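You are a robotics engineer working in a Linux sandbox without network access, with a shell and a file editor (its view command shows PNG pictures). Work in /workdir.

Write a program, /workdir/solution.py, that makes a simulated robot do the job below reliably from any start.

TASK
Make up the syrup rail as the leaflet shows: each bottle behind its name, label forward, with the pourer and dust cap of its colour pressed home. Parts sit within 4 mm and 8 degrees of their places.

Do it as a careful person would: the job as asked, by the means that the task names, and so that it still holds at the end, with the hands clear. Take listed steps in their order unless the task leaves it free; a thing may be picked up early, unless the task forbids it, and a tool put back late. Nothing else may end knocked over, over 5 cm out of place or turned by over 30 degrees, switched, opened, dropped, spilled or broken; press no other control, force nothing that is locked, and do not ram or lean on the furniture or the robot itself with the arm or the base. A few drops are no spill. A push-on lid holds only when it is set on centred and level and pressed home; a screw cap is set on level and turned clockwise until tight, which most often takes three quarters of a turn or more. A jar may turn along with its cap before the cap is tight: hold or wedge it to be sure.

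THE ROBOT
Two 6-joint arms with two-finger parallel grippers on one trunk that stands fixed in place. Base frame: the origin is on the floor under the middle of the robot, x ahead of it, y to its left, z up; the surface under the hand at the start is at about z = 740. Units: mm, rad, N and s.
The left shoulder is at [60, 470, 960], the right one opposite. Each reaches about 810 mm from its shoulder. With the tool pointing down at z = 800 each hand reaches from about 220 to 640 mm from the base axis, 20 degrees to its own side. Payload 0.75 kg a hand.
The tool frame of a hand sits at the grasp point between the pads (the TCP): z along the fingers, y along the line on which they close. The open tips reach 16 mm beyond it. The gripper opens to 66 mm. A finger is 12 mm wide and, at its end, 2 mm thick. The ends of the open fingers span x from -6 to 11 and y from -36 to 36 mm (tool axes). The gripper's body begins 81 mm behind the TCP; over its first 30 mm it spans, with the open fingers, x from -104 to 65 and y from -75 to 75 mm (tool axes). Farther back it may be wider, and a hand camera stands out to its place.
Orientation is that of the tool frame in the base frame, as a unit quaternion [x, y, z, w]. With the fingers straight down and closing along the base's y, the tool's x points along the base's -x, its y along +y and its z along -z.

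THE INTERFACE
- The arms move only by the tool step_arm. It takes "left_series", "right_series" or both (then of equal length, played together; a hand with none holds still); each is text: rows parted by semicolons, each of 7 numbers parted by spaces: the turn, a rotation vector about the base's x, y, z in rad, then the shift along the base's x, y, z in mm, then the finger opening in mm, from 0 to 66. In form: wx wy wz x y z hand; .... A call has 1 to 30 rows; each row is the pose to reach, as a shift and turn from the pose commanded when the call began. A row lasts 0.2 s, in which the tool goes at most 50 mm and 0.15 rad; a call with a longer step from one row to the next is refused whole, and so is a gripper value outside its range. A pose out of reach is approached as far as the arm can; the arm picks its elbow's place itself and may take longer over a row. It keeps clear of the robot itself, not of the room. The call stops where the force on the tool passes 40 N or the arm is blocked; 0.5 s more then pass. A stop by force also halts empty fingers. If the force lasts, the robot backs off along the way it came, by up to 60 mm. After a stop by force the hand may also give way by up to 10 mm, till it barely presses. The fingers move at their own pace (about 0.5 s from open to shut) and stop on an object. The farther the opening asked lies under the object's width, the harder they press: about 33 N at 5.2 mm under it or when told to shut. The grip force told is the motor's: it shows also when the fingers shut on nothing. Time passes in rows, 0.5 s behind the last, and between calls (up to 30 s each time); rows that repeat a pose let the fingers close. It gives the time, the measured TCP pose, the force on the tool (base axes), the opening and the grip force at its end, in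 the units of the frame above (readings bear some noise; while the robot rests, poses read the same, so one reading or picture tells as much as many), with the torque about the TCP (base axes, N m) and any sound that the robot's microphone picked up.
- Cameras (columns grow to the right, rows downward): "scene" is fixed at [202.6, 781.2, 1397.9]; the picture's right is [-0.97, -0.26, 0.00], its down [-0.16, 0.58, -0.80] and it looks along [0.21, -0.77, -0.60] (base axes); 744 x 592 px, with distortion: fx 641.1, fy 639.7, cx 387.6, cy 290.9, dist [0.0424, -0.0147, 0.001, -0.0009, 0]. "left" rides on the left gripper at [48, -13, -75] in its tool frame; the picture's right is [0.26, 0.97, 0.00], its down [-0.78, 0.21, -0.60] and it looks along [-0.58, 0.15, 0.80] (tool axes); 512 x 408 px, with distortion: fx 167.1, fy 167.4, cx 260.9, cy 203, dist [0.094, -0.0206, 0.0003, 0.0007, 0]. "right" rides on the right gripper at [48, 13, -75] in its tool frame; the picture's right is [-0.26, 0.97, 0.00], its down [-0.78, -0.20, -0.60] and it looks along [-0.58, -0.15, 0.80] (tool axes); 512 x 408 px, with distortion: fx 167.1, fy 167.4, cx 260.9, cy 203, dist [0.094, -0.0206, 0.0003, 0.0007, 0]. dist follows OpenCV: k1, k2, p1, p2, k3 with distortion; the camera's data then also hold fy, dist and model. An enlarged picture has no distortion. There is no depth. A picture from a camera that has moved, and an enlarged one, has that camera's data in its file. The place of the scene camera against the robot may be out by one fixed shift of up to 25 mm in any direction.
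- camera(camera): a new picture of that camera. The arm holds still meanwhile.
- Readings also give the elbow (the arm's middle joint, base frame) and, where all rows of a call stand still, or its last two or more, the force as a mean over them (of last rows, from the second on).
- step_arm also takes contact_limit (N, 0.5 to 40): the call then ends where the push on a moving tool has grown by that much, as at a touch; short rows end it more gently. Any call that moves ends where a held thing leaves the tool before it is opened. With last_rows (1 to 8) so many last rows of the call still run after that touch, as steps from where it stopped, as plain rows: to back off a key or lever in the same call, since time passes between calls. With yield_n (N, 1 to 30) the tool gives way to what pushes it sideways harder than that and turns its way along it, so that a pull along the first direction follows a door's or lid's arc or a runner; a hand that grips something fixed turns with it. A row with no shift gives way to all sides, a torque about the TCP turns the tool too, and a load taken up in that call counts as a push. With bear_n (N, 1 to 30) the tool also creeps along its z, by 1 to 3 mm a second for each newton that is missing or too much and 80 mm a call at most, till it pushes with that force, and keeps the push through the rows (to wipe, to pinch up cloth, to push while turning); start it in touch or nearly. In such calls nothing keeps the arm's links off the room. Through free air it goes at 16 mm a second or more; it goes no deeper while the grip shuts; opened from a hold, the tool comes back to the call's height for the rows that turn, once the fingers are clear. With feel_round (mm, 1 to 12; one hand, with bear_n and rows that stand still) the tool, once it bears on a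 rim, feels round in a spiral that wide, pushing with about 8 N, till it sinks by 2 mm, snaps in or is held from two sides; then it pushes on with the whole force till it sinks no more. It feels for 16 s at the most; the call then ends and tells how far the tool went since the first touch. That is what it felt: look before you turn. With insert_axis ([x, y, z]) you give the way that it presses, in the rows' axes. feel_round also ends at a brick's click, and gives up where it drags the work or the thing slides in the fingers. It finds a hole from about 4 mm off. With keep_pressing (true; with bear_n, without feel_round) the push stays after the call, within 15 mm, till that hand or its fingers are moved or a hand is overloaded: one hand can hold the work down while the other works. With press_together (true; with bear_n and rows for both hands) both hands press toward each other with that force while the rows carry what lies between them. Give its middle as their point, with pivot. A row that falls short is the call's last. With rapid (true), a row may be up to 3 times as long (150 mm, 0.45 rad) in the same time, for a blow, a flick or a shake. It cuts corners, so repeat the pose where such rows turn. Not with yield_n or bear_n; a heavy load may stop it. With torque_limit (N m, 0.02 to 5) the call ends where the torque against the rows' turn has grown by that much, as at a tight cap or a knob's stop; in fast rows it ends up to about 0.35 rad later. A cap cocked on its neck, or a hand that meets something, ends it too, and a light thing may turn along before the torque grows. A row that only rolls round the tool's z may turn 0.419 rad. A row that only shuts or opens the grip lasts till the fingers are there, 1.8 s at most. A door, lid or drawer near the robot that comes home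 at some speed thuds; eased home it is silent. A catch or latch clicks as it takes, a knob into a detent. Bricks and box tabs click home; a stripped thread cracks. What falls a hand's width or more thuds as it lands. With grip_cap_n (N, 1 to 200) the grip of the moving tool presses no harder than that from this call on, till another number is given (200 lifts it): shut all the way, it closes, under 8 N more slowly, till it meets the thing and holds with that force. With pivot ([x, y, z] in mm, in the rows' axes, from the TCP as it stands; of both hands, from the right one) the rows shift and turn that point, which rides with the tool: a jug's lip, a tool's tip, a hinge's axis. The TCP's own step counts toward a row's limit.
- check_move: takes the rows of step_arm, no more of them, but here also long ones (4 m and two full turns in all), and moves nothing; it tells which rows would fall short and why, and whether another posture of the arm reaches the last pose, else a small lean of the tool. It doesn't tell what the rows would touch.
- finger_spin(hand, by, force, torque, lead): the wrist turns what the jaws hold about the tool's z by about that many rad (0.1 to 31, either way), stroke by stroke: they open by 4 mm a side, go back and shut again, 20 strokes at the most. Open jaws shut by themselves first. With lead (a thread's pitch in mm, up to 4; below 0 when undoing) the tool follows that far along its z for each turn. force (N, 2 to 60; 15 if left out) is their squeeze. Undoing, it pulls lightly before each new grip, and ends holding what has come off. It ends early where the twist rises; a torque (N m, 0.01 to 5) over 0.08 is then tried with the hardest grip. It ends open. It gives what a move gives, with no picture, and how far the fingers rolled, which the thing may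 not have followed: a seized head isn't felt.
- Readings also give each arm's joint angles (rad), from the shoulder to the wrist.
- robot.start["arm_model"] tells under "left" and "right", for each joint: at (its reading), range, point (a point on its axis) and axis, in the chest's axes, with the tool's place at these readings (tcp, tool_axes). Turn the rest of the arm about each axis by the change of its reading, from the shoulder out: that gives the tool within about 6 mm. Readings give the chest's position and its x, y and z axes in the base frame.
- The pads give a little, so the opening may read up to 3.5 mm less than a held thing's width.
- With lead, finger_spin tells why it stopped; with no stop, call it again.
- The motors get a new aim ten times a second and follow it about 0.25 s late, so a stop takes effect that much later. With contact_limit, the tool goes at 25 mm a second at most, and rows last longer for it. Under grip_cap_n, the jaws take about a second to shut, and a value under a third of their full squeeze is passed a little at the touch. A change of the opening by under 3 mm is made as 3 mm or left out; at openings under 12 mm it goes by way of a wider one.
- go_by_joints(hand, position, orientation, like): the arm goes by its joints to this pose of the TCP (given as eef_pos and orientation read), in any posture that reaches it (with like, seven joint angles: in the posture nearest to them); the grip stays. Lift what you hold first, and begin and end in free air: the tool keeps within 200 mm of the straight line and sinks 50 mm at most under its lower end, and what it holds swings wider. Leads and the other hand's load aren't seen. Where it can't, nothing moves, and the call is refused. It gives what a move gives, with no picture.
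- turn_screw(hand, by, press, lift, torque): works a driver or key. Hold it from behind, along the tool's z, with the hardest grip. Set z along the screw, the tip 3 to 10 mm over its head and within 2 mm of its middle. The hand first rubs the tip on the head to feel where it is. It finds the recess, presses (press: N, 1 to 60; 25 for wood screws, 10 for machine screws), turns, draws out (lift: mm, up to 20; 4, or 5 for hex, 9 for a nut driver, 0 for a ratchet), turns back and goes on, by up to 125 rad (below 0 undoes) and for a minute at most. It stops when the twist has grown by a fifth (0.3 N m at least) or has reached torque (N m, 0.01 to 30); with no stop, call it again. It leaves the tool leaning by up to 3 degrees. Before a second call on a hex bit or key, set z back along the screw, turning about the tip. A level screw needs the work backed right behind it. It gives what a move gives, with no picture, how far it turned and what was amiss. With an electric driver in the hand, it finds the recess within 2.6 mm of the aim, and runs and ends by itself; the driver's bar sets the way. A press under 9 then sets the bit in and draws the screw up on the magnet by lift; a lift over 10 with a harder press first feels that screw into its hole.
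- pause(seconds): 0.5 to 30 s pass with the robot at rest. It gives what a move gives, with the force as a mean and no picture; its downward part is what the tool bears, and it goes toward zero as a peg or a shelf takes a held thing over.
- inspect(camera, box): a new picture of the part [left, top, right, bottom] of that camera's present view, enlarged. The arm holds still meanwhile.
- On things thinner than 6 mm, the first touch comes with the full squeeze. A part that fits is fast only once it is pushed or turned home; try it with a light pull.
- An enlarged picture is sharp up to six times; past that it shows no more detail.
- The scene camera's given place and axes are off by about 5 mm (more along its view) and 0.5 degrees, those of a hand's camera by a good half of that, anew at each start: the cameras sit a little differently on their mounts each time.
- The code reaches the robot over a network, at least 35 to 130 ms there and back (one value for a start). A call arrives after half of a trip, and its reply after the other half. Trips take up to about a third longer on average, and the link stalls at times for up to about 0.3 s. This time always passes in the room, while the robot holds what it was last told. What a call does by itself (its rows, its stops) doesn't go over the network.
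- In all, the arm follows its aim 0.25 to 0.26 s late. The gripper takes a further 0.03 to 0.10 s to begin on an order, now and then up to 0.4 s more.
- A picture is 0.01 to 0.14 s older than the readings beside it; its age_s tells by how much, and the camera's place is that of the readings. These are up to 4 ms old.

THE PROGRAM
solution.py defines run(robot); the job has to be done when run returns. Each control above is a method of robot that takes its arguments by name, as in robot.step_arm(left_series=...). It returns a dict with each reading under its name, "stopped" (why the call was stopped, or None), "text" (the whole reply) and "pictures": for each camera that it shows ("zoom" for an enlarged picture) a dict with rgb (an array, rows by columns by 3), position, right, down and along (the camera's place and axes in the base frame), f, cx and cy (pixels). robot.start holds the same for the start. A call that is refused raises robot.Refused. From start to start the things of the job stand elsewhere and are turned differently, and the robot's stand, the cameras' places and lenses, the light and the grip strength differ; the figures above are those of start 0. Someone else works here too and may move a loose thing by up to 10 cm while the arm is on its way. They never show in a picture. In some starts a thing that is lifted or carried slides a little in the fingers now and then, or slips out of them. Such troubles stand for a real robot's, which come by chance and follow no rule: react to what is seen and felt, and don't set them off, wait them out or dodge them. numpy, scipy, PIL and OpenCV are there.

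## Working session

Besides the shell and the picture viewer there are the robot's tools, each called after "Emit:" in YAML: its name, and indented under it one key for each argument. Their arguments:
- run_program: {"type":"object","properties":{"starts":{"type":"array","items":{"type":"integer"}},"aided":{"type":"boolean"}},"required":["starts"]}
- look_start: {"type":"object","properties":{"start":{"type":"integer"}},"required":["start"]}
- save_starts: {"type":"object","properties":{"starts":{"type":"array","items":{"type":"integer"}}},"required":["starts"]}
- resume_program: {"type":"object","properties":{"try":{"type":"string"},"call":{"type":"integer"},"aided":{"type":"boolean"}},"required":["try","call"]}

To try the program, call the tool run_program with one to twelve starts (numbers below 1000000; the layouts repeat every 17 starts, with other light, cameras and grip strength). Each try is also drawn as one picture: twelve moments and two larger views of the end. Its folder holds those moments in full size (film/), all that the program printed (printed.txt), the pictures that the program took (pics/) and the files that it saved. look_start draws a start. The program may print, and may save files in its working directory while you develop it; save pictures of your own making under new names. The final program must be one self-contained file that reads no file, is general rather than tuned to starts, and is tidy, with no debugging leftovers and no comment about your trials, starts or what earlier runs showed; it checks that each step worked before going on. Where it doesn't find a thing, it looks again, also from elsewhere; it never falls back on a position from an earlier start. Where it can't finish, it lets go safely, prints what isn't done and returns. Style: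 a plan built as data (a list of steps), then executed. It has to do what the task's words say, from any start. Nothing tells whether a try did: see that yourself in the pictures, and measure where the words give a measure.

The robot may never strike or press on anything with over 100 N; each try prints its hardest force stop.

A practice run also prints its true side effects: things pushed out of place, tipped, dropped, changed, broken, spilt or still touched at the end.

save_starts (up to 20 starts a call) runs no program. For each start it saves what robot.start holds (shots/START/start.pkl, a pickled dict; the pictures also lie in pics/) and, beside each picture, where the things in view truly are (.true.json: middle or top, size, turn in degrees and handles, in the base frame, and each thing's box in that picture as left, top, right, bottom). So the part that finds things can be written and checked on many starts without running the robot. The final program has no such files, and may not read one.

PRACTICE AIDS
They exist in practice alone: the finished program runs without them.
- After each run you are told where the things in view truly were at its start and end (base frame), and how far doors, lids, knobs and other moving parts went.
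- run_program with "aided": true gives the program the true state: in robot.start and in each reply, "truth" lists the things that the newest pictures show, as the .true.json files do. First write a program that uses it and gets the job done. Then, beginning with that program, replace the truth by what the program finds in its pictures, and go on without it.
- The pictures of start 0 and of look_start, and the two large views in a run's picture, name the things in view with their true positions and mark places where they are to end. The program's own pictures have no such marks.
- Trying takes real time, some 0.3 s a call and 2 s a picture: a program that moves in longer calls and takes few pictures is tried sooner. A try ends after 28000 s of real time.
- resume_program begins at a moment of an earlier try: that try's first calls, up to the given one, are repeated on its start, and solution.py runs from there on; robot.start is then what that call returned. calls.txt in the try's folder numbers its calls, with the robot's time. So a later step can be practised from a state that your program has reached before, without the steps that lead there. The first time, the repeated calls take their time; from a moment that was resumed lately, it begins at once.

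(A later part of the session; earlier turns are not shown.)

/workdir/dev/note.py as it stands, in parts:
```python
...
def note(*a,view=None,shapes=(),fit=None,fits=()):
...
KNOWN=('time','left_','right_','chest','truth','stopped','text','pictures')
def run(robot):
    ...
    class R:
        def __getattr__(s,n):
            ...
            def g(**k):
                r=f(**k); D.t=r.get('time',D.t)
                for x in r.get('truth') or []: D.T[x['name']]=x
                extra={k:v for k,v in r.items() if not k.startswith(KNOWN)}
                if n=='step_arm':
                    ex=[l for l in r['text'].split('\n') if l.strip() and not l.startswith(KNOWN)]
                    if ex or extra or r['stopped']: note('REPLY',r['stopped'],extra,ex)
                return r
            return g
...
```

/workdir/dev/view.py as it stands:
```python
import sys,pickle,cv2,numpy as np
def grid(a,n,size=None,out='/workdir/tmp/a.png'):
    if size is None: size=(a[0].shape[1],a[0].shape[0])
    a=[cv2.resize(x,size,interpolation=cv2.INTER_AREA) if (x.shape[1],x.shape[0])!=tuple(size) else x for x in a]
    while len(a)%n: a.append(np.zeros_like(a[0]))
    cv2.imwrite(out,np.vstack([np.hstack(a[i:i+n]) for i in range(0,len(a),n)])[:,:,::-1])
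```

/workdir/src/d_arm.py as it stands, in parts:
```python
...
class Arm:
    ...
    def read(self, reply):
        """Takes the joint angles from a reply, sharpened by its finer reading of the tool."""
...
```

```bash
cd /workdir && grep -v "label\|identify" runs/018_start10/log.txt | cut -c1-150 | awk '$1>560' | head -150; tail -1 runs/018_start10/log.txt
```

```text
562 REPLY None {"left joints allow a turn about the tool's z of": [3.142, -2.967]} ["left joints allow a turn about the tool's z of: [3.142, -2.967]"]
564 REPLY None {"left joints allow a turn about the tool's z of": [3.142, -2.967]} ["left joints allow a turn about the tool's z of: [3.142, -2.967]"]
564 rest honey bottle 0.86 1.0 [-0.3  0.6 -1.7] #66
567 REPLY None {"left joints allow a turn about the tool's z of": [4.189, -1.745]} ["left joints allow a turn about the tool's z of: [4.189, -1.745]"]
567 rest honey bottle 0.86 1.0 [-0.4  1.4  1.4] #67
571 REPLY None {"left joints allow a turn about the tool's z of": [3.142, -2.967]} ["left joints allow a turn about the tool's z of: [3.142, -2.967]"]
571 rest honey bottle 0.84 1.0 [ 1.2 -1.9 -0.2] #68
571 check 0.4 0.3 2.1 
571 Done: stand each bottle behind its name 
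571 LEG purple pourer right 0.5 4.5 
579 REPLY None {"left joints allow a turn about the tool's z of": [2.793, -3.142]} ["left joints allow a turn about the tool's z of: [2.793, -3.142]"]
583 REPLY None {"right joints allow a turn about the tool's z of": [0.524, -5.411]} ["right joints allow a turn about the tool's z of: [0.524, -5.411]
586 REPLY None {"right joints allow a turn about the tool's z of": [0.524, -5.585]} ["right joints allow a turn about the tool's z of: [0.524, -5.585]
586 rest purple pourer 0.87 1.0 [-0.5  1.   0.3] #69
588 REPLY None {"right joints allow a turn about the tool's z of": [0.349, -5.585]} ["right joints allow a turn about the tool's z of: [0.349, -5.585]
588 rest purple pourer 0.88 1.0 [-0.2 -0.4 -0.8] #70
590 REPLY None {"right joints allow a turn about the tool's z of": [0.349, -5.585]} ["right joints allow a turn about the tool's z of: [0.349, -5.585]
591 REPLY None {"right joints allow a turn about the tool's z of": [0.349, -5.585]} ["right joints allow a turn about the tool's z of: [0.349, -5.585]
591 grip purple pourer right 0.5 25.4 [ 0.5 -0.5 -0.3] 
593 REPLY None {"right joints allow a turn about the tool's z of": [0.349, -5.585]} ["right joints allow a turn about the tool's z of: [0.349, -5.585]
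593 held purple pourer 0.83 0.79 [2.8 0.2 6.3] [-0.1  1.4  0. ] #71
593 stop home [ 454. -154.  871.] 1.0 
599 REPLY None {"right joints allow a turn about the tool's z of": [3.142, -2.793]} ["right joints allow a turn about the tool's z of: [3.142, -2.793]
599 held purple pourer 0.82 0.79 [ 2.2 -0.   8.1] [-0.2  0.6  0.1] #72
599 target violet bottle 0.65 0.98 [-0.6 -0.  -0.3] #73
601 REPLY None {"right joints allow a turn about the tool's z of": [3.142, -2.793]} ["right joints allow a turn about the tool's z of: [3.142, -2.793]
603 REPLY None {"right joints allow a turn about the tool's z of": [3.142, -2.793]} ["right joints allow a turn about the tool's z of: [3.142, -2.793]
604 REPLY None {"right joints allow a turn about the tool's z of": [3.142, -2.793]} ["right joints allow a turn about the tool's z of: [3.142, -2.793]
604 target violet bottle 0.76 0.91 [1.  0.7 0.2] #74
606 REPLY None {"right joints allow a turn about the tool's z of": [3.142, -2.793]} ["right joints allow a turn about the tool's z of: [3.142, -2.793]
607 REPLY None {"right joints allow a turn about the tool's z of": [3.142, -2.793]} ["right joints allow a turn about the tool's z of: [3.142, -2.793]
609 REPLY None {"right joints allow a turn about the tool's z of": [3.142, -2.793]} ["right joints allow a turn about the tool's z of: [3.142, -2.793]
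610 REPLY None {"right joints allow a turn about the tool's z of": [3.142, -2.793]} ["right joints allow a turn about the tool's z of: [3.142, -2.793]
612 REPLY None {"right joints allow a turn about the tool's z of": [3.142, -2.793]} ["right joints allow a turn about the tool's z of: [3.142, -2.793]
612 enter [ 0.5  0.3 -5.2] [-6.2 -3.2 -2.7] 
614 REPLY None {"right joints allow a turn about the tool's z of": [3.142, -2.793]} ["right joints allow a turn about the tool's z of: [3.142, -2.793]
614 down [ 0.2 -1.6  1.5] [-3.4 -4.2 -1.1] 
615 REPLY None {"right joints allow a turn about the tool's z of": [3.142, -2.793]} ["right joints allow a turn about the tool's z of: [3.142, -2.793]
615 press 12 [-0.5 -0.8  0.6] [-0.2 -0.7 16.4]  
617 REPLY None {"right joints allow a turn about the tool's z of": [3.142, -2.793], 'heard': 'snap'} ["right joints allow a turn about the tool's z of
617 press 20 [-1.1 -0.6 -0.2] [ 8.   6.4 24.9]  
618 REPLY None {"right joints allow a turn about the tool's z of": [3.142, -2.793]} ["right joints allow a turn about the tool's z of: [3.142, -2.793]
618 press 26 [-1.2 -0.7 -0.4] [ 5.6  3.4 29. ]  
620 REPLY None {"right joints allow a turn about the tool's z of": [3.316, -2.793]} ["right joints allow a turn about the tool's z of: [3.316, -2.793]
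620 press 30 [-1.2 -0.7 -0.7] [ 9.1  8.  37.3]  
621 REPLY None {"right joints allow a turn about the tool's z of": [3.316, -2.793]} ["right joints allow a turn about the tool's z of: [3.316, -2.793]
622 REPLY None {"right joints allow a turn about the tool's z of": [3.316, -2.793]} ["right joints allow a turn about the tool's z of: [3.316, -2.793]
625 REPLY None {"right joints allow a turn about the tool's z of": [3.142, -2.793]} ["right joints allow a turn about the tool's z of: [3.142, -2.793]
625 check 0.74 0.91 [0.3 0.2 0.2] #75
625 LEG blue pourer right 0.5 4.6 
634 REPLY None {"right joints allow a turn about the tool's z of": [0.524, -5.411]} ["right joints allow a turn about the tool's z of: [0.524, -5.411]
636 REPLY None {"right joints allow a turn about the tool's z of": [0.524, -5.585]} ["right joints allow a turn about the tool's z of: [0.524, -5.585]
636 rest blue pourer 0.87 1.0 [-0.8  0.9  0.1] #76
638 REPLY None {"right joints allow a turn about the tool's z of": [0.524, -5.585]} ["right joints allow a turn about the tool's z of: [0.524, -5.585]
638 rest blue pourer 0.87 1.0 [ 0.  -0.9 -0.4] #77
640 REPLY None {"right joints allow a turn about the tool's z of": [0.349, -5.585]} ["right joints allow a turn about the tool's z of: [0.349, -5.585]
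642 REPLY None {"right joints allow a turn about the tool's z of": [0.349, -5.585]} ["right joints allow a turn about the tool's z of: [0.349, -5.585]
642 grip blue pourer right 0.5 25.1 [0.9 0.2 1. ] 
643 REPLY None {"right joints allow a turn about the tool's z of": [0.524, -5.585]} ["right joints allow a turn about the tool's z of: [0.524, -5.585]
643 held blue pourer 0.9 0.81 [3.3 0.2 7.8] [-0.   2.1  0. ] #78
643 stop home [ 435. -224.  871.] 1.0 
649 REPLY None {"right joints allow a turn about the tool's z of": [2.967, -3.142]} ["right joints allow a turn about the tool's z of: [2.967, -3.142]
649 held blue pourer 0.82 0.8 [3.1 0.2 7.6] [-0.2  0.7  0.1] #79
649 target orgeat bottle 0.74 0.91 [ 0.5  0.5 -0.6] #80
651 REPLY None {"right joints allow a turn about the tool's z of": [2.967, -3.142]} ["right joints allow a turn about the tool's z of: [2.967, -3.142]
653 REPLY None {"right joints allow a turn about the tool's z of": [2.967, -3.142]} ["right joints allow a turn about the tool's z of: [2.967, -3.142]
654 REPLY None {"right joints allow a turn about the tool's z of": [2.967, -3.142]} ["right joints allow a turn about the tool's z of: [2.967, -3.142]
655 REPLY None {"right joints allow a turn about the tool's z of": [2.967, -3.142]} ["right joints allow a turn about the tool's z of: [2.967, -3.142]
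655 target orgeat bottle 0.78 0.85 [ 0.4 -0.1  0.4] #81
657 REPLY None {"right joints allow a turn about the tool's z of": [2.967, -3.142]} ["right joints allow a turn about the tool's z of: [2.967, -3.142]
658 REPLY None {"right joints allow a turn about the tool's z of": [2.967, -3.142]} ["right joints allow a turn about the tool's z of: [2.967, -3.142]
660 REPLY None {"right joints allow a turn about the tool's z of": [2.967, -3.142]} ["right joints allow a turn about the tool's z of: [2.967, -3.142]
661 REPLY None {"right joints allow a turn about the tool's z of": [2.967, -3.142]} ["right joints allow a turn about the tool's z of: [2.967, -3.142]
663 REPLY None {"right joints allow a turn about the tool's z of": [2.967, -3.142]} ["right joints allow a turn about the tool's z of: [2.967, -3.142]
664 REPLY None {"right joints allow a turn about the tool's z of": [2.967, -3.142]} ["right joints allow a turn about the tool's z of: [2.967, -3.142]
664 enter [3.  2.5 1.3] [ 3.4  2.5 15.6] 
666 REPLY None {"right joints allow a turn about the tool's z of": [2.967, -3.142]} ["right joints allow a turn about the tool's z of: [2.967, -3.142]
666 held blue pourer 0.84 0.8 [3.1 0.2 7.8] [-0.  -0.3  0. ] #82
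666 target orgeat bottle 0.73 0.91 [-0.3  0.1 -0.3] #83
668 REPLY None {"right joints allow a turn about the tool's z of": [2.967, -3.142]} ["right joints allow a turn about the tool's z of: [2.967, -3.142]
670 REPLY None {"right joints allow a turn about the tool's z of": [2.967, -3.142]} ["right joints allow a turn about the tool's z of: [2.967, -3.142]
671 REPLY None {"right joints allow a turn about the tool's z of": [2.967, -3.142]} ["right joints allow a turn about the tool's z of: [2.967, -3.142]
671 target orgeat bottle 0.77 0.87 [ 0.3 -0.   0.2] #84
672 REPLY None {"right joints allow a turn about the tool's z of": [2.967, -3.142]} ["right joints allow a turn about the tool's z of: [2.967, -3.142]
674 REPLY None {"right joints allow a turn about the tool's z of": [2.967, -3.142]} ["right joints allow a turn about the tool's z of: [2.967, -3.142]
676 REPLY None {"right joints allow a turn about the tool's z of": [2.967, -3.142]} ["right joints allow a turn about the tool's z of: [2.967, -3.142]
677 REPLY None {"right joints allow a turn about the tool's z of": [2.967, -3.142]} ["right joints allow a turn about the tool's z of: [2.967, -3.142]
679 REPLY None {"right joints allow a turn about the tool's z of": [2.967, -3.142]} ["right joints allow a turn about the tool's z of: [2.967, -3.142]
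680 REPLY None {"right joints allow a turn about the tool's z of": [2.967, -3.142]} ["right joints allow a turn about the tool's z of: [2.967, -3.142]
680 enter [3.2 0.7 1.4] [ 0.  -1.5 14.5] 
682 REPLY None {"right joints allow a turn about the tool's z of": [2.967, -3.142]} ["right joints allow a turn about the tool's z of: [2.967, -3.142]
682 held blue pourer 0.85 0.8 [3.2 0.2 7.8] [ 0.  -0.2 -0. ] #85
682 target orgeat bottle 0.76 0.97 [ 0.3 -0.5  0. ] #86
684 REPLY None {"right joints allow a turn about the tool's z of": [2.967, -3.142]} ["right joints allow a turn about the tool's z of: [2.967, -3.142]
684 target orgeat bottle 0.82 0.84 [-0.6  0.6  0.2] #87
685 REPLY None {"right joints allow a turn about the tool's z of": [2.967, -3.142]} ["right joints allow a turn about the tool's z of: [2.967, -3.142]
687 REPLY None {"right joints allow a turn about the tool's z of": [2.967, -3.142]} ["right joints allow a turn about the tool's z of: [2.967, -3.142]
688 REPLY None {"right joints allow a turn about the tool's z of": [2.967, -3.142]} ["right joints allow a turn about the tool's z of: [2.967, -3.142]
688 enter [ 0.6 -0.1 -6.6] [ 0.2 -1.3 -0.1] 
690 REPLY None {"right joints allow a turn about the tool's z of": [2.967, -3.142]} ["right joints allow a turn about the tool's z of: [2.967, -3.142]
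690 down [1.2 0.9 3. ] [-2.7 -1.7  0.8] 
692 REPLY None {"right joints allow a turn about the tool's z of": [2.793, -3.142]} ["right joints allow a turn about the tool's z of: [2.793, -3.142]
692 press 12 [0.2 0.3 2. ] [ 2.   2.2 18.9]  
693 REPLY None {"right joints allow a turn about the tool's z of": [2.793, -3.142], 'heard': 'snap'} ["right joints allow a turn about the tool's z of
693 press 20 [-0.5  0.3  0.8] [ 1.9  0.8 24.7]  
694 REPLY None {"right joints allow a turn about the tool's z of": [2.793, -3.142]} ["right joints allow a turn about the tool's z of: [2.793, -3.142]
694 press 26 [-0.3  0.2  0.6] [ 8.7  6.7 35.3]  
696 REPLY None {"right joints allow a turn about the tool's z of": [2.793, -3.142]} ["right joints allow a turn about the tool's z of: [2.793, -3.142]
697 REPLY None {"right joints allow a turn about the tool's z of": [2.793, -3.142]} ["right joints allow a turn about the tool's z of: [2.793, -3.142]
700 REPLY None {"right joints allow a turn about the tool's z of": [2.793, -3.142]} ["right joints allow a turn about the tool's z of: [2.793, -3.142]
700 check 0.89 0.77 [0.  0.  0.5] #88
700 LEG red pourer right 0.25 4.6 
707 REPLY None {"right joints allow a turn about the tool's z of": [1.222, -4.712]} ["right joints allow a turn about the tool's z of: [1.222, -4.712]
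710 REPLY None {"right joints allow a turn about the tool's z of": [1.047, -4.887]} ["right joints allow a turn about the tool's z of: [1.047, -4.887]
710 rest red pourer 0.89 1.0 [-0.2  0.4 -0.1] #89
712 REPLY None {"right joints allow a turn about the tool's z of": [1.047, -4.887]} ["right joints allow a turn about the tool's z of: [1.047, -4.887]
712 rest red pourer 0.96 1.0 [-0.  -0.9 -0.2] #90
713 REPLY None {"right joints allow a turn about the tool's z of": [0.873, -5.061]} ["right joints allow a turn about the tool's z of: [0.873, -5.061]
715 REPLY None {"right joints allow a turn about the tool's z of": [0.873, -5.061]} ["right joints allow a turn about the tool's z of: [0.873, -5.061]
716 REPLY None {"right joints allow a turn about the tool's z of": [0.873, -5.061]} ["right joints allow a turn about the tool's z of: [0.873, -5.061]
716 grip red pourer right 0.25 25.1 [ 1.2 -0.5  0.8] 
718 REPLY None {"right joints allow a turn about the tool's z of": [1.047, -5.061]} ["right joints allow a turn about the tool's z of: [1.047, -5.061]
718 held red pourer 0.78 0.78 [ 2.5 -0.1  9.4] [ 0.1 -0.1 -0. ] #91
718 stop home [475. -82. 871.] 1.0 
724 REPLY None {"right joints allow a turn about the tool's z of": [2.967, -2.967]} ["right joints allow a turn about the tool's z of: [2.967, -2.967]
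724 held red pourer 0.76 0.78 [ 2.8 -0.   9. ] [ 0.2 -0.5 -0.1] #92
724 target berry bottle 0.38 0.92 [ 1.7  0.9 -3.2] #93
726 REPLY None {"right joints allow a turn about the tool's z of": [2.967, -2.967]} ["right joints allow a turn about the tool's z of: [2.967, -2.967]
726 held red pourer 0.75 0.78 [ 2.7 -0.   9. ] [ 0.2 -0.5 -0.1] #94
726 stop pourer block [ 314. -197.  745.] 1.0 
730 REPLY None {"right joints allow a turn about the tool's z of": [3.142, -2.793]} ["right joints allow a turn about the tool's z of: [3.142, -2.793]
730 target pourer block 0.82 0.49 [-0.8  4.   1.9] #95
731 REPLY None {"right joints allow a turn about the tool's z of": [3.142, -2.793]} ["right joints allow a turn about the tool's z of: [3.142, -2.793]
731 held red pourer 0.75 0.79 [ 2.7 -0.1  9.1] [-0.1  0.2  0. ] #96
733 REPLY None {"right joints allow a turn about the tool's z of": [3.142, -2.793]} ["right joints allow a turn about the tool's z of: [3.142, -2.793]
735 REPLY None {"right joints allow a turn about the tool's z of": [3.142, -2.967]} ["right joints allow a turn about the tool's z of: [3.142, -2.967]
736 REPLY None {"right joints allow a turn about the tool's z of": [3.142, -2.967]} ["right joints allow a turn about the tool's z of: [3.142, -2.967]
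738 REPLY None {"right joints allow a turn about the tool's z of": [3.142, -2.967]} ["right joints allow a turn about the tool's z of: [3.142, -2.967]
738 enter [-1.5 -1.3 -8.3] [-3.7 -3.5 -2.1] 
740 REPLY None {"right joints allow a turn about the tool's z of": [3.142, -2.967]} ["right joints allow a turn about the tool's z of: [3.142, -2.967]
740 down [ 0.1  0.3 -0.6] [-3.6 -2.1  1.8] 
741 REPLY None {"right joints allow a turn about the tool's z of": [3.142, -2.967]} ["right joints allow a turn about the tool's z of: [3.142, -2.967]
743 REPLY None {"right joints allow a turn about the tool's z of": [3.142, -2.793]} ["right joints allow a turn about the tool's z of: [3.142, -2.793]
743 rest red pourer 0.95 1.0 [-0.4 -0.6  0.9] #97
743 LEG red pourer right 0.25 4.5 
749 REPLY None {"right joints allow a turn about the tool's z of": [2.094, -4.014]} ["right joints allow a turn about the tool's z of: [2.094, -4.014]
751 REPLY None {"right joints allow a turn about the tool's z of": [1.92, -4.014]} ["right joints allow a turn about the tool's z of: [1.92, -4.014]"]
751 rest red pourer 0.96 1.0 [ 0.2 -0.4 -0.3] #98
754 REPLY None {"right joints allow a turn about the tool's z of": [1.745, -4.189]} ["right joints allow a turn about the tool's z of: [1.745, -4.189]
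754 rest red pourer 0.89 1.0 [-0.1  0.6 -0.2] #99
1268 END real 1219 cpu 128 
```

```bash
cd /workdir && python3 - <<'E'
s=open('dev/note.py').read()
i=s.index("                extra={k:v"); j=s.index("                return r")
s=s[:i]+'''                extra={k:v for k,v in r.items() if not k.startswith(KNOWN) and 'allow' not in k}
                if extra or r.get('stopped'): note('REPLY',r['stopped'],extra)
'''+s[j:]
open('dev/note.py','w').write(s)
E
cat > dev/pics.py <<'E'
import sys; sys.path.insert(0,'/workdir/dev')
from view import *
import glob
a=[]; d=None
for x in sys.argv[1:]:
    if '_' in x: d=x
    else: a.append(cv2.imread(f'/workdir/runs/{d}/n{int(x):03d}.jpg')[:,:,::-1])
grid(a,min(4,len(a)),(480,383))
E
F() { sed -e "s/{\"[a-z]* joints allow[^]]*\],\? \?/{/" -e "s/\[\"[a-z]* joints allow.*//" $1 | grep -v "REPLY None {}"; }
F runs/018_start0/log.txt | awk '$1>208' | cut -c1-110 | head -42; F runs/018_start10/log.txt | awk '$1>743' | grep "LEG\|enter\|press\|REPLY\|check\|target.* 0.[0-5]" | cut -c1-130
```

```text
224 rest mint bottle 0.82 1.0 [ 0.5 -1.8  0.8] #16
224 label 28 [-1.4  1.1  3.6] 
226 rest mint bottle 0.84 1.0 [ 0.  -0.1  0.1] #17
226 label 28 [-0.5  0.6  1.1] 
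229 grip mint bottle left 0.5 25.0 [-0.4  0.2  0.3] 
231 held mint bottle 0.86 0.83 [ 1.  -0.1 -0.1] [ 0.3 -0.3 -0.2] #18
231 label 27 [0.7 1.1 0.6] 
231 stop home [519. 234. 750.] 1.0 
234 target rail 1.0 0.05 [-0.7 -1.  -1.4] #19
236 held mint bottle 0.85 0.83 [ 0.8 -0.   0.1] [ 0.   0.1 -0. ] #20
236 label 28 [-0.5  0.6  1.1] 
236 stop table [396. 140. 740.] 1.0 
239 held mint bottle 0.84 0.83 [ 1.1 -0.  -0.2] [-0.  -0.2  0. ] #21
239 label 27 [0.4 1.1 0.6] 
244 down [ 0.9 -1.6  2. ] [-2.4  0.8  0.3] 
247 rest mint bottle 0.83 1.0 [0.4 0.8 0. ] #22
247 label 29 [0.4 0.6 1.1] 
247 LEG mint bottle left 0.5 4.4 
253 rest mint bottle 0.82 1.0 [ 0.2 -0.3  0. ] #23
253 label 27 [-0.   0.6  0.6] 
255 rest mint bottle 0.87 1.0 [-0.2  0.3 -0. ] #24
255 label 26 [-0.5  1.1  0.6] 
258 grip mint bottle left 0.5 25.0 [-0.  -1.4  0.6] 
260 held mint bottle 0.87 0.84 [ 2.4 -0.2 -0.4] [ 0.1 -0.4 -0. ] #25
260 label 26 [0.1 1.1 1.1] 
260 stop home [519. 234. 750.] 1.0 
263 target rail 1.0 0.05 [-1.  -0.8 -0.8] #26
265 held mint bottle 0.88 0.84 [ 2.1 -0.1  0. ] [ 0.   0.3 -0. ] #27
265 label 27 [-0.4  0.6  1.1] 
265 stop table [396. 140. 740.] 1.0 
269 held mint bottle 0.87 0.84 [ 2.4 -0.1 -0.3] [-0.  -0.2  0. ] #28
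269 label 26 [0.3 1.1 0.6] 
272 down [ 1.8 -1.2  1.9] [-0.8 -0.6  1.3] 
276 rest mint bottle 0.83 1.0 [-0.3  1.1 -0.1] #29
276 label 27 [0.9 0.6 1.1] 
276 LEG mint bottle left 0.5 4.4 
282 rest mint bottle 0.84 1.0 [ 0.2 -0.1  0.1] #30
282 label 27 [-0.   0.6  0.6] 
284 rest mint bottle 0.84 1.0 [-0.4 -0.1 -0.2] #31
284 label 27 [-0.   0.6  0.6] 
291 grip mint bottle left 0.5 25.0 [ 0.5 -0.5  0.4] 
293 held mint bottle 0.87 0.84 [ 2.4 -0.2 -0.3] [ 0.  -0.2 -0. ] #32
767 target berry bottle 0.43 0.92 [ 2.2  1.  -4.1] #102
773 target pourer block 0.88 0.34 [-1.8  2.5  1.7] #104
780 enter [-1.1 -0.2 -6.9] [ 0.8  0.3 -1.3] 
786 LEG red pourer right 0.25 4.5 
804 target berry bottle 0.45 0.93 [ 2.3  1.  -4.2] #111
810 target berry bottle 0.6 0.88 [ 0.7  0.5 -0.8] #112
817 enter [ 0.   0.  -8.8] [ 2.2  1.5 -0.8] 
820 press 12 [-0.3  0.8  5.7] [ 2.   3.6 18.5]  
821 REPLY None {'heard': 'snap'} 
821 press 20 [-1.8 -0.4  4.4] [ 6.   6.1 28.9]  
823 press 26 [-2.  -0.4  4.2] [ 3.9  3.3 33. ]  
824 REPLY stopped in row 3 (right hand): the force on the tool passed its limit at 40 N (the readings are from after the stop); th
824 press 30 [-2.  -0.8  4.3] [-4.6 -4.7  0.5] stopped in row 3 (right hand): the force on the tool passed its limit at 40 N (the 
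825 REPLY None {'stops so far': '1, the hardest at 40 N'} 
827 REPLY None {'stops so far': '1, the hardest at 40 N'} 
827 check 0.61 0.53 [ 0.4 -0.3  2.2] #113
827 LEG red pourer right 0.25 4.2 
831 REPLY None {'stops so far': '1, the hardest at 40 N'} 
833 REPLY None {'stops so far': '1, the hardest at 40 N'} 
835 REPLY None {'stops so far': '1, the hardest at 40 N'} 
838 REPLY None {'stops so far': '1, the hardest at 40 N'} 
839 REPLY None {'stops so far': '1, the hardest at 40 N'} 
840 REPLY None {'stops so far': '1, the hardest at 40 N'} 
842 REPLY None {'stops so far': '1, the hardest at 40 N'} 
843 REPLY None {'stops so far': '1, the hardest at 40 N'} 
845 REPLY None {'stops so far': '1, the hardest at 40 N'} 
845 press 12 [-0.3  0.  -0.7] [ 0.7  0.  16.5]  
846 REPLY None {'stops so far': '1, the hardest at 40 N'} 
846 press 20 [-1.  -0.3 -0.8] [-0.7 -0.9 22.6]  
848 REPLY None {'stops so far': '1, the hardest at 40 N'} 
848 press 26 [-1.1 -0.3 -0.7] [13.2 13.9 35. ]  
849 REPLY None {'stops so far': '1, the hardest at 40 N'} 
850 REPLY None {'stops so far': '1, the hardest at 40 N'} 
853 REPLY None {'stops so far': '1, the hardest at 40 N'} 
853 check 0.58 0.54 [ 0.3 -0.2  1.8] #116
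853 LEG red pourer right 0.25 4.2 
856 REPLY None {'stops so far': '1, the hardest at 40 N'} 
858 REPLY None {'stops so far': '1, the hardest at 40 N'} 
860 REPLY None {'stops so far': '1, the hardest at 40 N'} 
862 REPLY None {'stops so far': '1, the hardest at 40 N'} 
864 REPLY None {'stops so far': '1, the hardest at 40 N'} 
865 REPLY None {'stops so far': '1, the hardest at 40 N'} 
866 REPLY None {'stops so far': '1, the hardest at 40 N'} 
868 REPLY None {'stops so far': '1, the hardest at 40 N'} 
869 REPLY None {'stops so far': '1, the hardest at 40 N'} 
869 press 12 [ 0.3  0.4 -0.8] [ 7.6  6.8 20.8]  
871 REPLY None {'stops so far': '1, the hardest at 40 N'} 
871 press 20 [-0.3  0.1 -1. ] [ 4.1  3.3 27.4]  
872 REPLY None {'stops so far': '1, the hardest at 40 N'} 
872 press 26 [-0.7  0.2 -1.1] [ 5.5  6.7 32.6]  
874 REPLY stopped in row 4 (right hand): the force on the tool passed its limit at 40 N (the readings are from after the stop); th
874 press 30 [-0.7 -0.  -0.4] [-3.6 -2.3  0.8] stopped in row 4 (right hand): the force on the tool passed its limit at 40 N (the 
875 REPLY None {'stops so far': '2, the hardest at 40 N'} 
877 REPLY None {'stops so far': '2, the hardest at 40 N'} 
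877 check 0.6 0.54 [ 0.4 -0.3  2.1] #119
877 LEG red pourer right 0.25 4.2 
881 REPLY None {'stops so far': '2, the hardest at 40 N'} 
883 REPLY None {'stops so far': '2, the hardest at 40 N'} 
885 REPLY None {'stops so far': '2, the hardest at 40 N'} 
887 REPLY None {'stops so far': '2, the hardest at 40 N'} 
888 REPLY None {'stops so far': '2, the hardest at 40 N'} 
890 REPLY None {'stops so far': '2, the hardest at 40 N'} 
891 REPLY None {'stops so far': '2, the hardest at 40 N'} 
893 REPLY None {'stops so far': '2, the hardest at 40 N'} 
894 REPLY None {'stops so far': '2, the hardest at 40 N'} 
894 press 12 [-0.2 -0.4 -0.4] [-1.  -1.3 16.9]  
896 REPLY None {'stops so far': '2, the hardest at 40 N'} 
896 press 20 [ 0.1 -0.9 -0.6] [10.6  9.7 27.2]  
897 REPLY stopped in row 4 (right hand): the force on the tool passed its limit at 40 N (the readings are from after the stop); th
897 press 26 [ 0.  -1.4 -0.1] [-2.6 -1.8  0.4] stopped in row 4 (right hand): the force on the tool passed its limit at 40 N (the 
899 REPLY None {'stops so far': '3, the hardest at 40 N'} 
901 REPLY None {'stops so far': '3, the hardest at 40 N'} 
901 check 0.59 0.54 [ 0.4 -0.1  1.4] #122
901 LEG green pourer right 0.75 5.1 
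910 REPLY None {'stops so far': '3, the hardest at 40 N'} 
912 REPLY None {'stops so far': '3, the hardest at 40 N'} 
914 REPLY None {'stops so far': '3, the hardest at 40 N'} 
916 REPLY None {'stops so far': '3, the hardest at 40 N'} 
917 REPLY None {'stops so far': '3, the hardest at 40 N'} 
919 REPLY None {'stops so far': '3, the hardest at 40 N'} 
920 REPLY None {'stops so far': '3, the hardest at 40 N'} 
922 REPLY None {'stops so far': '3, the hardest at 40 N'} 
923 REPLY None {'stops so far': '3, the hardest at 40 N'} 
929 REPLY None {'stops so far': '3, the hardest at 40 N'} 
931 REPLY None {'stops so far': '3, the hardest at 40 N'} 
933 REPLY None {'stops so far': '3, the hardest at 40 N'} 
934 REPLY None {'stops so far': '3, the hardest at 40 N'} 
936 REPLY None {'stops so far': '3, the hardest at 40 N'} 
936 target mint bottle 0.85 0.69 [-0.3 -0.3  0.3] #128
937 REPLY None {'stops so far': '3, the hardest at 40 N'} 
939 REPLY None {'stops so far': '3, the hardest at 40 N'} 
941 REPLY None {'stops so far': '3, the hardest at 40 N'} 
941 enter [ 0.8  0.3 -4.9] [-2.1 -2.2 -2.4] 
943 REPLY None {'stops so far': '3, the hardest at 40 N'} 
944 REPLY None {'stops so far': '3, the hardest at 40 N'} 
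944 press 12 [-0.6  0.6  0.9] [ 2.4  2.5 16.5]  
946 REPLY None {'heard': 'snap', 'stops so far': '3, the hardest at 40 N'} 
946 press 20 [-0.8 -0.  -0.5] [-0.6 -0.2 21.4]  
947 REPLY None {'stops so far': '3, the hardest at 40 N'} 
947 press 26 [-0.9 -0.2 -0.6] [ 2.6  4.4 29.1]  
948 REPLY stopped in row 4 (right hand): the force on the tool passed its limit at 40 N (the readings are from after the stop); th
948 press 30 [-1.  -0.6  0.1] [0.3 0.3 1.4] stopped in row 4 (right hand): the force on the tool passed its limit at 40 N (the rea
950 REPLY None {'stops so far': '4, the hardest at 40 N'} 
952 REPLY None {'stops so far': '4, the hardest at 40 N'} 
952 check 0.99 0.79 [ 0.   0.1 -0.1] #129
952 LEG yellow pourer right -1.25 7.0 
959 REPLY None {'stops so far': '4, the hardest at 40 N'} 
961 REPLY None {'stops so far': '4, the hardest at 40 N'} 
963 REPLY None {'stops so far': '4, the hardest at 40 N'} 
965 REPLY None {'stops so far': '4, the hardest at 40 N'} 
967 REPLY None {'stops so far': '4, the hardest at 40 N'} 
968 REPLY None {'stops so far': '4, the hardest at 40 N'} 
970 REPLY None {'stops so far': '4, the hardest at 40 N'} 
971 REPLY None {'stops so far': '4, the hardest at 40 N'} 
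973 REPLY None {'stops so far': '4, the hardest at 40 N'} 
980 REPLY None {'stops so far': '4, the hardest at 40 N'} 
982 REPLY None {'stops so far': '4, the hardest at 40 N'} 
982 target honey bottle 0.93 0.45 [-1.2  0.   0.6] #134
984 REPLY None {'stops so far': '4, the hardest at 40 N'} 
986 REPLY None {'stops so far': '4, the hardest at 40 N'} 
986 target honey bottle 0.93 0.42 [-0.4 -0.1 -0.4] #135
987 REPLY None {'stops so far': '4, the hardest at 40 N'} 
989 REPLY None {'stops so far': '4, the hardest at 40 N'} 
989 enter [ 0.5  0.2 -6.5] [-3.9 -7.9 -0.1] 
991 REPLY None {'stops so far': '4, the hardest at 40 N'} 
992 REPLY None {'stops so far': '4, the hardest at 40 N'} 
992 press 12 [-0.5  0.9  2.2] [ 0.7  2.2 16.7]  
994 REPLY None {'heard': 'snap', 'stops so far': '4, the hardest at 40 N'} 
994 press 20 [-0.8  0.4  0.9] [ 2.1  6.  22.9]  
995 REPLY None {'stops so far': '4, the hardest at 40 N'} 
995 press 26 [-0.9  0.4  0.7] [ 1.9  5.7 29.3]  
996 REPLY None {'stops so far': '4, the hardest at 40 N'} 
996 press 30 [-1.   0.3  0.6] [ 4.1  7.7 32.1]  
998 REPLY None {'stops so far': '4, the hardest at 40 N'} 
999 REPLY None {'stops so far': '4, the hardest at 40 N'} 
1001 REPLY None {'stops so far': '4, the hardest at 40 N'} 
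1001 check 0.96 0.83 [0.1 0.1 0.2] #136
1001 Done: press the pourers into the bottles 
1001 LEG yellow dust cap right 0.5 5.7 
1011 REPLY None {'stops so far': '4, the hardest at 40 N'} 
1013 REPLY None {'stops so far': '4, the hardest at 40 N'} 
1015 REPLY None {'stops so far': '4, the hardest at 40 N'} 
1017 REPLY None {'stops so far': '4, the hardest at 40 N'} 
1019 REPLY None {'stops so far': '4, the hardest at 40 N'} 
1020 REPLY None {'stops so far': '4, the hardest at 40 N'} 
1022 REPLY None {'stops so far': '4, the hardest at 40 N'} 
1023 REPLY None {'stops so far': '4, the hardest at 40 N'} 
1024 REPLY None {'stops so far': '4, the hardest at 40 N'} 
1028 REPLY None {'stops so far': '4, the hardest at 40 N'} 
1030 REPLY None {'stops so far': '4, the hardest at 40 N'} 
1031 REPLY None {'stops so far': '4, the hardest at 40 N'} 
1033 REPLY None {'stops so far': '4, the hardest at 40 N'} 
1033 target yellow pourer 0.99 0.9 [-0.2  0.2  0.2] #142
1035 REPLY None {'stops so far': '4, the hardest at 40 N'} 
1036 REPLY None {'stops so far': '4, the hardest at 40 N'} 
1038 REPLY None {'stops so far': '4, the hardest at 40 N'} 
1039 REPLY None {'stops so far': '4, the hardest at 40 N'} 
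1039 enter [-0.1 -0.3 -6.4] [-0.6 -1.  -2.7] 
1042 REPLY None {'stops so far': '4, the hardest at 40 N'} 
1043 REPLY None {'stops so far': '4, the hardest at 40 N'} 
1043 press 11 [-0.8 -0.5 -1.4] [ 4.5  5.8 14.8]  
1045 REPLY None {'heard': 'snap', 'stops so far': '4, the hardest at 40 N'} 
1045 press 18 [-1.  -1.  -2.3] [ 2.2  3.6 21. ]  
1046 REPLY None {'stops so far': '4, the hardest at 40 N'} 
1046 press 24 [-1.2 -1.  -2.6] [ 7.   7.4 27.7]  
1048 REPLY stopped in row 4 (right hand): the force on the tool passed its limit at 40 N (the readings are from after the stop); t
1048 press 28 [-2.  -2.1 -3.7] [-5.7 -5.5 -1.7] stopped in row 4 (right hand): the force on the tool passed its limit at 40 N (the
1049 REPLY None {'stops so far': '5, the hardest at 40 N'} 
1051 REPLY None {'stops so far': '5, the hardest at 40 N'} 
1051 check 0.95 0.78 [ 0.1  0.2 -1.1] #143
1051 LEG blue dust cap right 0.25 5.7 
1058 REPLY None {'stops so far': '5, the hardest at 40 N'} 
1060 REPLY None {'stops so far': '5, the hardest at 40 N'} 
1063 REPLY None {'stops so far': '5, the hardest at 40 N'} 
1064 REPLY None {'stops so far': '5, the hardest at 40 N'} 
1066 REPLY None {'stops so far': '5, the hardest at 40 N'} 
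1067 REPLY None {'stops so far': '5, the hardest at 40 N'} 
1069 REPLY None {'stops so far': '5, the hardest at 40 N'} 
1070 REPLY None {'stops so far': '5, the hardest at 40 N'} 
1072 REPLY None {'stops so far': '5, the hardest at 40 N'} 
1076 REPLY None {'stops so far': '5, the hardest at 40 N'} 
1078 REPLY None {'stops so far': '5, the hardest at 40 N'} 
1079 REPLY None {'stops so far': '5, the hardest at 40 N'} 
1080 REPLY None {'stops so far': '5, the hardest at 40 N'} 
1082 REPLY None {'stops so far': '5, the hardest at 40 N'} 
1084 REPLY None {'stops so far': '5, the hardest at 40 N'} 
1085 REPLY None {'stops so far': '5, the hardest at 40 N'} 
1086 REPLY None {'stops so far': '5, the hardest at 40 N'} 
1088 REPLY None {'stops so far': '5, the hardest at 40 N'} 
1090 REPLY None {'stops so far': '5, the hardest at 40 N'} 
1090 enter [ 0.  -0.4 -7.1] [4.2 3.5 0.1] 
1092 REPLY None {'stops so far': '5, the hardest at 40 N'} 
1093 REPLY None {'stops so far': '5, the hardest at 40 N'} 
1093 press 11 [ 0.2  0.1 -1.7] [ 2.4  2.3 18.5]  
1095 REPLY None {'heard': 'snap', 'stops so far': '5, the hardest at 40 N'} 
1095 press 18 [ 0.1  0.2 -2.5] [ 5.   2.3 25.7]  
1096 REPLY None {'stops so far': '5, the hardest at 40 N'} 
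1096 press 24 [-1.6 -0.9 -5.2] [ 8.7  6.6 30.2]  
1097 REPLY None {'stops so far': '5, the hardest at 40 N'} 
1097 press 28 [-2.7 -1.6 -7.8] [ 4.6  2.3 31.8]  
1099 REPLY None {'stops so far': '5, the hardest at 40 N'} 
1100 REPLY None {'stops so far': '5, the hardest at 40 N'} 
1102 REPLY None {'stops so far': '5, the hardest at 40 N'} 
1102 check 0.95 0.67 [ 0.2  0.  -1.1] #150
1102 LEG red dust cap right 0.25 5.6 
1110 REPLY None {'stops so far': '5, the hardest at 40 N'} 
1112 REPLY None {'stops so far': '5, the hardest at 40 N'} 
1114 REPLY None {'stops so far': '5, the hardest at 40 N'} 
1116 REPLY None {'stops so far': '5, the hardest at 40 N'} 
1118 REPLY None {'stops so far': '5, the hardest at 40 N'} 
1119 REPLY None {'stops so far': '5, the hardest at 40 N'} 
1121 REPLY None {'stops so far': '5, the hardest at 40 N'} 
1125 REPLY None {'stops so far': '5, the hardest at 40 N'} 
1126 REPLY None {'stops so far': '5, the hardest at 40 N'} 
1128 REPLY None {'stops so far': '5, the hardest at 40 N'} 
1129 REPLY None {'stops so far': '5, the hardest at 40 N'} 
1131 REPLY None {'stops so far': '5, the hardest at 40 N'} 
1131 target red pourer 0.93 0.84 [0.1 0.  0.3] #156
1132 REPLY None {'stops so far': '5, the hardest at 40 N'} 
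1134 REPLY None {'stops so far': '5, the hardest at 40 N'} 
1135 REPLY None {'stops so far': '5, the hardest at 40 N'} 
1137 REPLY None {'stops so far': '5, the hardest at 40 N'} 
1138 REPLY None {'stops so far': '5, the hardest at 40 N'} 
1138 enter [-0.1  0.3 -7.7] [ 0.6  1.  -1.4] 
1140 REPLY None {'stops so far': '5, the hardest at 40 N'} 
1142 REPLY None {'stops so far': '5, the hardest at 40 N'} 
1142 press 11 [-1.8 -0.6 -1.6] [ 1.5  0.8 15.7]  
1143 REPLY None {'heard': 'snap', 'stops so far': '5, the hardest at 40 N'} 
1143 press 18 [-0.6 -0.1 -2.8] [ 1.9  0.8 21.7]  
1145 REPLY None {'stops so far': '5, the hardest at 40 N'} 
1145 press 24 [-0.8 -0.  -3.5] [11.5 10.5 31.8]  
1146 REPLY None {'stops so far': '5, the hardest at 40 N'} 
1148 REPLY None {'stops so far': '5, the hardest at 40 N'} 
1150 REPLY None {'stops so far': '5, the hardest at 40 N'} 
1150 check 0.99 0.71 [ 0.1  0.1 -0.8] #157
1150 LEG green dust cap left 0.5 5.9 
1158 REPLY None {'stops so far': '5, the hardest at 40 N'} 
1164 REPLY None {'stops so far': '5, the hardest at 40 N'} 
1166 REPLY None {'stops so far': '5, the hardest at 40 N'} 
1168 REPLY None {'stops so far': '5, the hardest at 40 N'} 
1170 REPLY None {'stops so far': '5, the hardest at 40 N'} 
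1171 REPLY None {'stops so far': '5, the hardest at 40 N'} 
1173 REPLY None {'stops so far': '5, the hardest at 40 N'} 
1177 REPLY None {'stops so far': '5, the hardest at 40 N'} 
1179 REPLY None {'stops so far': '5, the hardest at 40 N'} 
1181 REPLY None {'stops so far': '5, the hardest at 40 N'} 
1182 REPLY None {'stops so far': '5, the hardest at 40 N'} 
1184 REPLY None {'stops so far': '5, the hardest at 40 N'} 
1184 target green pourer 0.92 0.91 [-0.5  0.1  0.1] #163
1185 REPLY None {'stops so far': '5, the hardest at 40 N'} 
1186 REPLY None {'stops so far': '5, the hardest at 40 N'} 
1188 REPLY None {'stops so far': '5, the hardest at 40 N'} 
1190 REPLY None {'stops so far': '5, the hardest at 40 N'} 
1191 REPLY None {'stops so far': '5, the hardest at 40 N'} 
1191 enter [-0.   0.6 -8.7] [ 4.4 -4.3  2.5] 
1193 REPLY None {'stops so far': '5, the hardest at 40 N'} 
1195 REPLY None {'heard': 'snap', 'stops so far': '5, the hardest at 40 N'} 
1195 press 11 [-0.4  0.3 -1.4] [ 9.8 -8.8 19.9]  
1196 REPLY None {'stops so far': '5, the hardest at 40 N'} 
1196 press 18 [-0.1  0.4 -1.4] [-2.3  0.9 23.4]  
1198 REPLY None {'stops so far': '5, the hardest at 40 N'} 
1198 press 24 [-0.3  0.4 -1.4] [ 4.6 -4.7 30.5]  
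1199 REPLY None {'stops so far': '5, the hardest at 40 N'} 
1199 press 28 [-0.5  0.7 -1.5] [ 5.5 -5.7 34.9]  
1200 REPLY None {'stops so far': '5, the hardest at 40 N'} 
1202 REPLY None {'stops so far': '5, the hardest at 40 N'} 
1204 REPLY None {'stops so far': '5, the hardest at 40 N'} 
1204 check 0.96 0.76 [ 0.1 -0.1 -1.3] #164
1204 LEG purple dust cap right 0.75 6.5 
1214 REPLY None {'stops so far': '5, the hardest at 40 N'} 
1220 REPLY None {'stops so far': '5, the hardest at 40 N'} 
1222 REPLY None {'stops so far': '5, the hardest at 40 N'} 
1224 REPLY None {'stops so far': '5, the hardest at 40 N'} 
1226 REPLY None {'stops so far': '5, the hardest at 40 N'} 
1228 REPLY None {'stops so far': '5, the hardest at 40 N'} 
1229 REPLY None {'stops so far': '5, the hardest at 40 N'} 
1231 REPLY None {'stops so far': '5, the hardest at 40 N'} 
1236 REPLY None {'stops so far': '5, the hardest at 40 N'} 
1236 target purple pourer 0.97 1.0 [-0.8 -0.2  0.2] #169
1238 REPLY None {'stops so far': '5, the hardest at 40 N'} 
1239 REPLY None {'stops so far': '5, the hardest at 40 N'} 
1241 REPLY None {'stops so far': '5, the hardest at 40 N'} 
1242 REPLY None {'stops so far': '5, the hardest at 40 N'} 
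1242 target purple pourer 0.98 0.95 [-0.4  0.   0.3] #170
1244 REPLY None {'stops so far': '5, the hardest at 40 N'} 
1245 REPLY None {'stops so far': '5, the hardest at 40 N'} 
1246 REPLY None {'stops so far': '5, the hardest at 40 N'} 
1248 REPLY None {'stops so far': '5, the hardest at 40 N'} 
1250 REPLY None {'stops so far': '5, the hardest at 40 N'} 
1250 enter [-0.5 -0.5 -8.1] [-0.6 -1.4 -2.4] 
1252 REPLY None {'stops so far': '5, the hardest at 40 N'} 
1253 REPLY None {'stops so far': '5, the hardest at 40 N'} 
1253 press 11 [-1.  -0.8 -1.1] [ 1.   3.4 15. ]  
1255 REPLY None {'heard': 'snap', 'stops so far': '5, the hardest at 40 N'} 
1255 press 18 [-1.  -1.2 -2.1] [ 3.9  2.5 20.4]  
1256 REPLY None {'stops so far': '5, the hardest at 40 N'} 
1256 press 24 [-1.1 -1.  -2.2] [ 8.   9.8 29.5]  
1258 REPLY None {'stops so far': '5, the hardest at 40 N'} 
1258 press 28 [-1.2 -1.2 -2.4] [ 7.3  6.6 31.7]  
1259 REPLY None {'stops so far': '5, the hardest at 40 N'} 
1260 REPLY None {'stops so far': '5, the hardest at 40 N'} 
1263 REPLY None {'stops so far': '5, the hardest at 40 N'} 
1263 check 0.99 0.79 [ 0.1  0.1 -1.1] #171
1263 Done: press the dust caps onto the pourers 
1268 REPLY None {'stops so far': '5, the hardest at 40 N'} 
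```

```bash
cd /workdir && ls && wc -l src/*.py dev/*.py && cat build.sh && cat dev/note.py
```

```text
build.sh
dev
pics
runs
shots
solution.py
src
start0
tmp
   147 src/a_kin.py
   157 src/b_shapes.py
    94 src/b_things.py
   210 src/c_view.py
   179 src/d_arm.py
   197 src/e_plan.py
   160 src/f_find.py
   305 src/g_bench.py
   277 src/h_work.py
    19 src/i_run.py
    53 dev/arm0.py
    28 dev/cam.py
    27 dev/e1.py
    17 dev/e2.py
    23 dev/e3.py
    36 dev/e4.py
    31 dev/e5.py
    15 dev/e6.py
    36 dev/e7.py
    25 dev/ebase.py
    18 dev/fake.py
    40 dev/kin.py
    18 dev/lay.py
    42 dev/note.py
     8 dev/pics.py
    16 dev/plantest.py
    24 dev/sor.py
    35 dev/u.py
    19 dev/util.py
     6 dev/view.py
    87 dev/vis0.py
    61 dev/x0.py
    33 dev/x1.py
    17 dev/x2.py
    24 dev/x3.py
    20 dev/x4.py
    13 dev/x5.py
  2517 total
#!/bin/bash
cd /workdir; cat src/[a-z]_*.py "$@" > solution.py; python3 -c "import solution"

import pickle, time as _time, os, traceback
np.set_printoptions(suppress=True,linewidth=190,precision=1)
class D: t=0; n=0; T={}; log=None; keep=[]; t0=_time.time()
def note(*a,view=None,shapes=(),fit=None,fits=()):
    tag=''
    if fit is not None: view=fit.view; fits=[fit,*fits]
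    if view is not None:
        D.n+=1; tag=f'#{D.n}'; im=np.clip(view.rgb*215,0,255).astype(np.uint8)
        bl=~fits[0].open if fits else view.blind; edge=cv2.morphologyEx(np.uint8(bl),cv2.MORPH_GRADIENT,np.ones((2,2),np.uint8))>0; raw=im.copy(); im[edge]=(255,0,255)
        for s in shapes:
            for p in view.trace(*s)[1]:
                if np.abs(p).max()<5000: cv2.circle(im,tuple((p*8).astype(int)),5,(0,200,255),-1,cv2.LINE_AA,3)
        for f in fits:
            if hasattr(f,'last'):
                _,px,n,lk,m,t=f.last
                for p,mm,tt in zip(px,m,t): cv2.circle(im,tuple((p*8).astype(int)),6,(0,255,0) if tt>.25 and abs(mm)<f.slack else (255,0,0),-1,cv2.LINE_AA,3)
        im=np.ascontiguousarray(im[::-1,::-1])
        for c,w in(((0,0,0),3),((255,255,0),1)): cv2.putText(im,tag+' '+' '.join(map(str,a))[:48],(4,16),0,.55,c,w)
        cv2.imwrite(f'n{D.n:03d}.jpg',im[:,:,::-1],[1,85])
        D.keep.append(dict(n=D.n,a=[str(x) for x in a],jpg=cv2.imencode('.jpg',raw,[1,96])[1],view={k:v for k,v in view.__dict__.items() if k not in('rgb','blind')},blind=np.packbits(bl),
            fits=[dict(shape=[k for k in('BOTTLE','POURER','CAP','RAIL','BLOCK') if globals()[k] is f.shape][0],guess=f.guess,pose=f.pose,sunk=f.sunk,prior=f.prior) for f in fits]))
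    print(f'{D.t:.0f}',*a,tag,file=D.log,flush=True)
_run=run; _print=print
KNOWN=('time','left_','right_','chest','truth','stopped','text','pictures')
def run(robot):
    D.log=open('log.txt','w')
    class R:
        def __getattr__(s,n):
            f=getattr(robot,n)
            if n in('start','Refused'): return f
            def g(**k):
                r=f(**k); D.t=r.get('time',D.t)
                for x in r.get('truth') or []: D.T[x['name']]=x
                extra={k:v for k,v in r.items() if not k.startswith(KNOWN) and 'allow' not in k}
                if extra or r.get('stopped'): note('REPLY',r['stopped'],extra)
                return r
            return g
    try: _run(R())
    except Exception: note(traceback.format_exc()); print(traceback.format_exc()[-600:])
    R().camera(camera='scene'); note('END real',round(_time.time()-D.t0),'cpu',round(_time.process_time()))
    pickle.dump((D.T,D.keep),open('keep.pkl','wb'))
```

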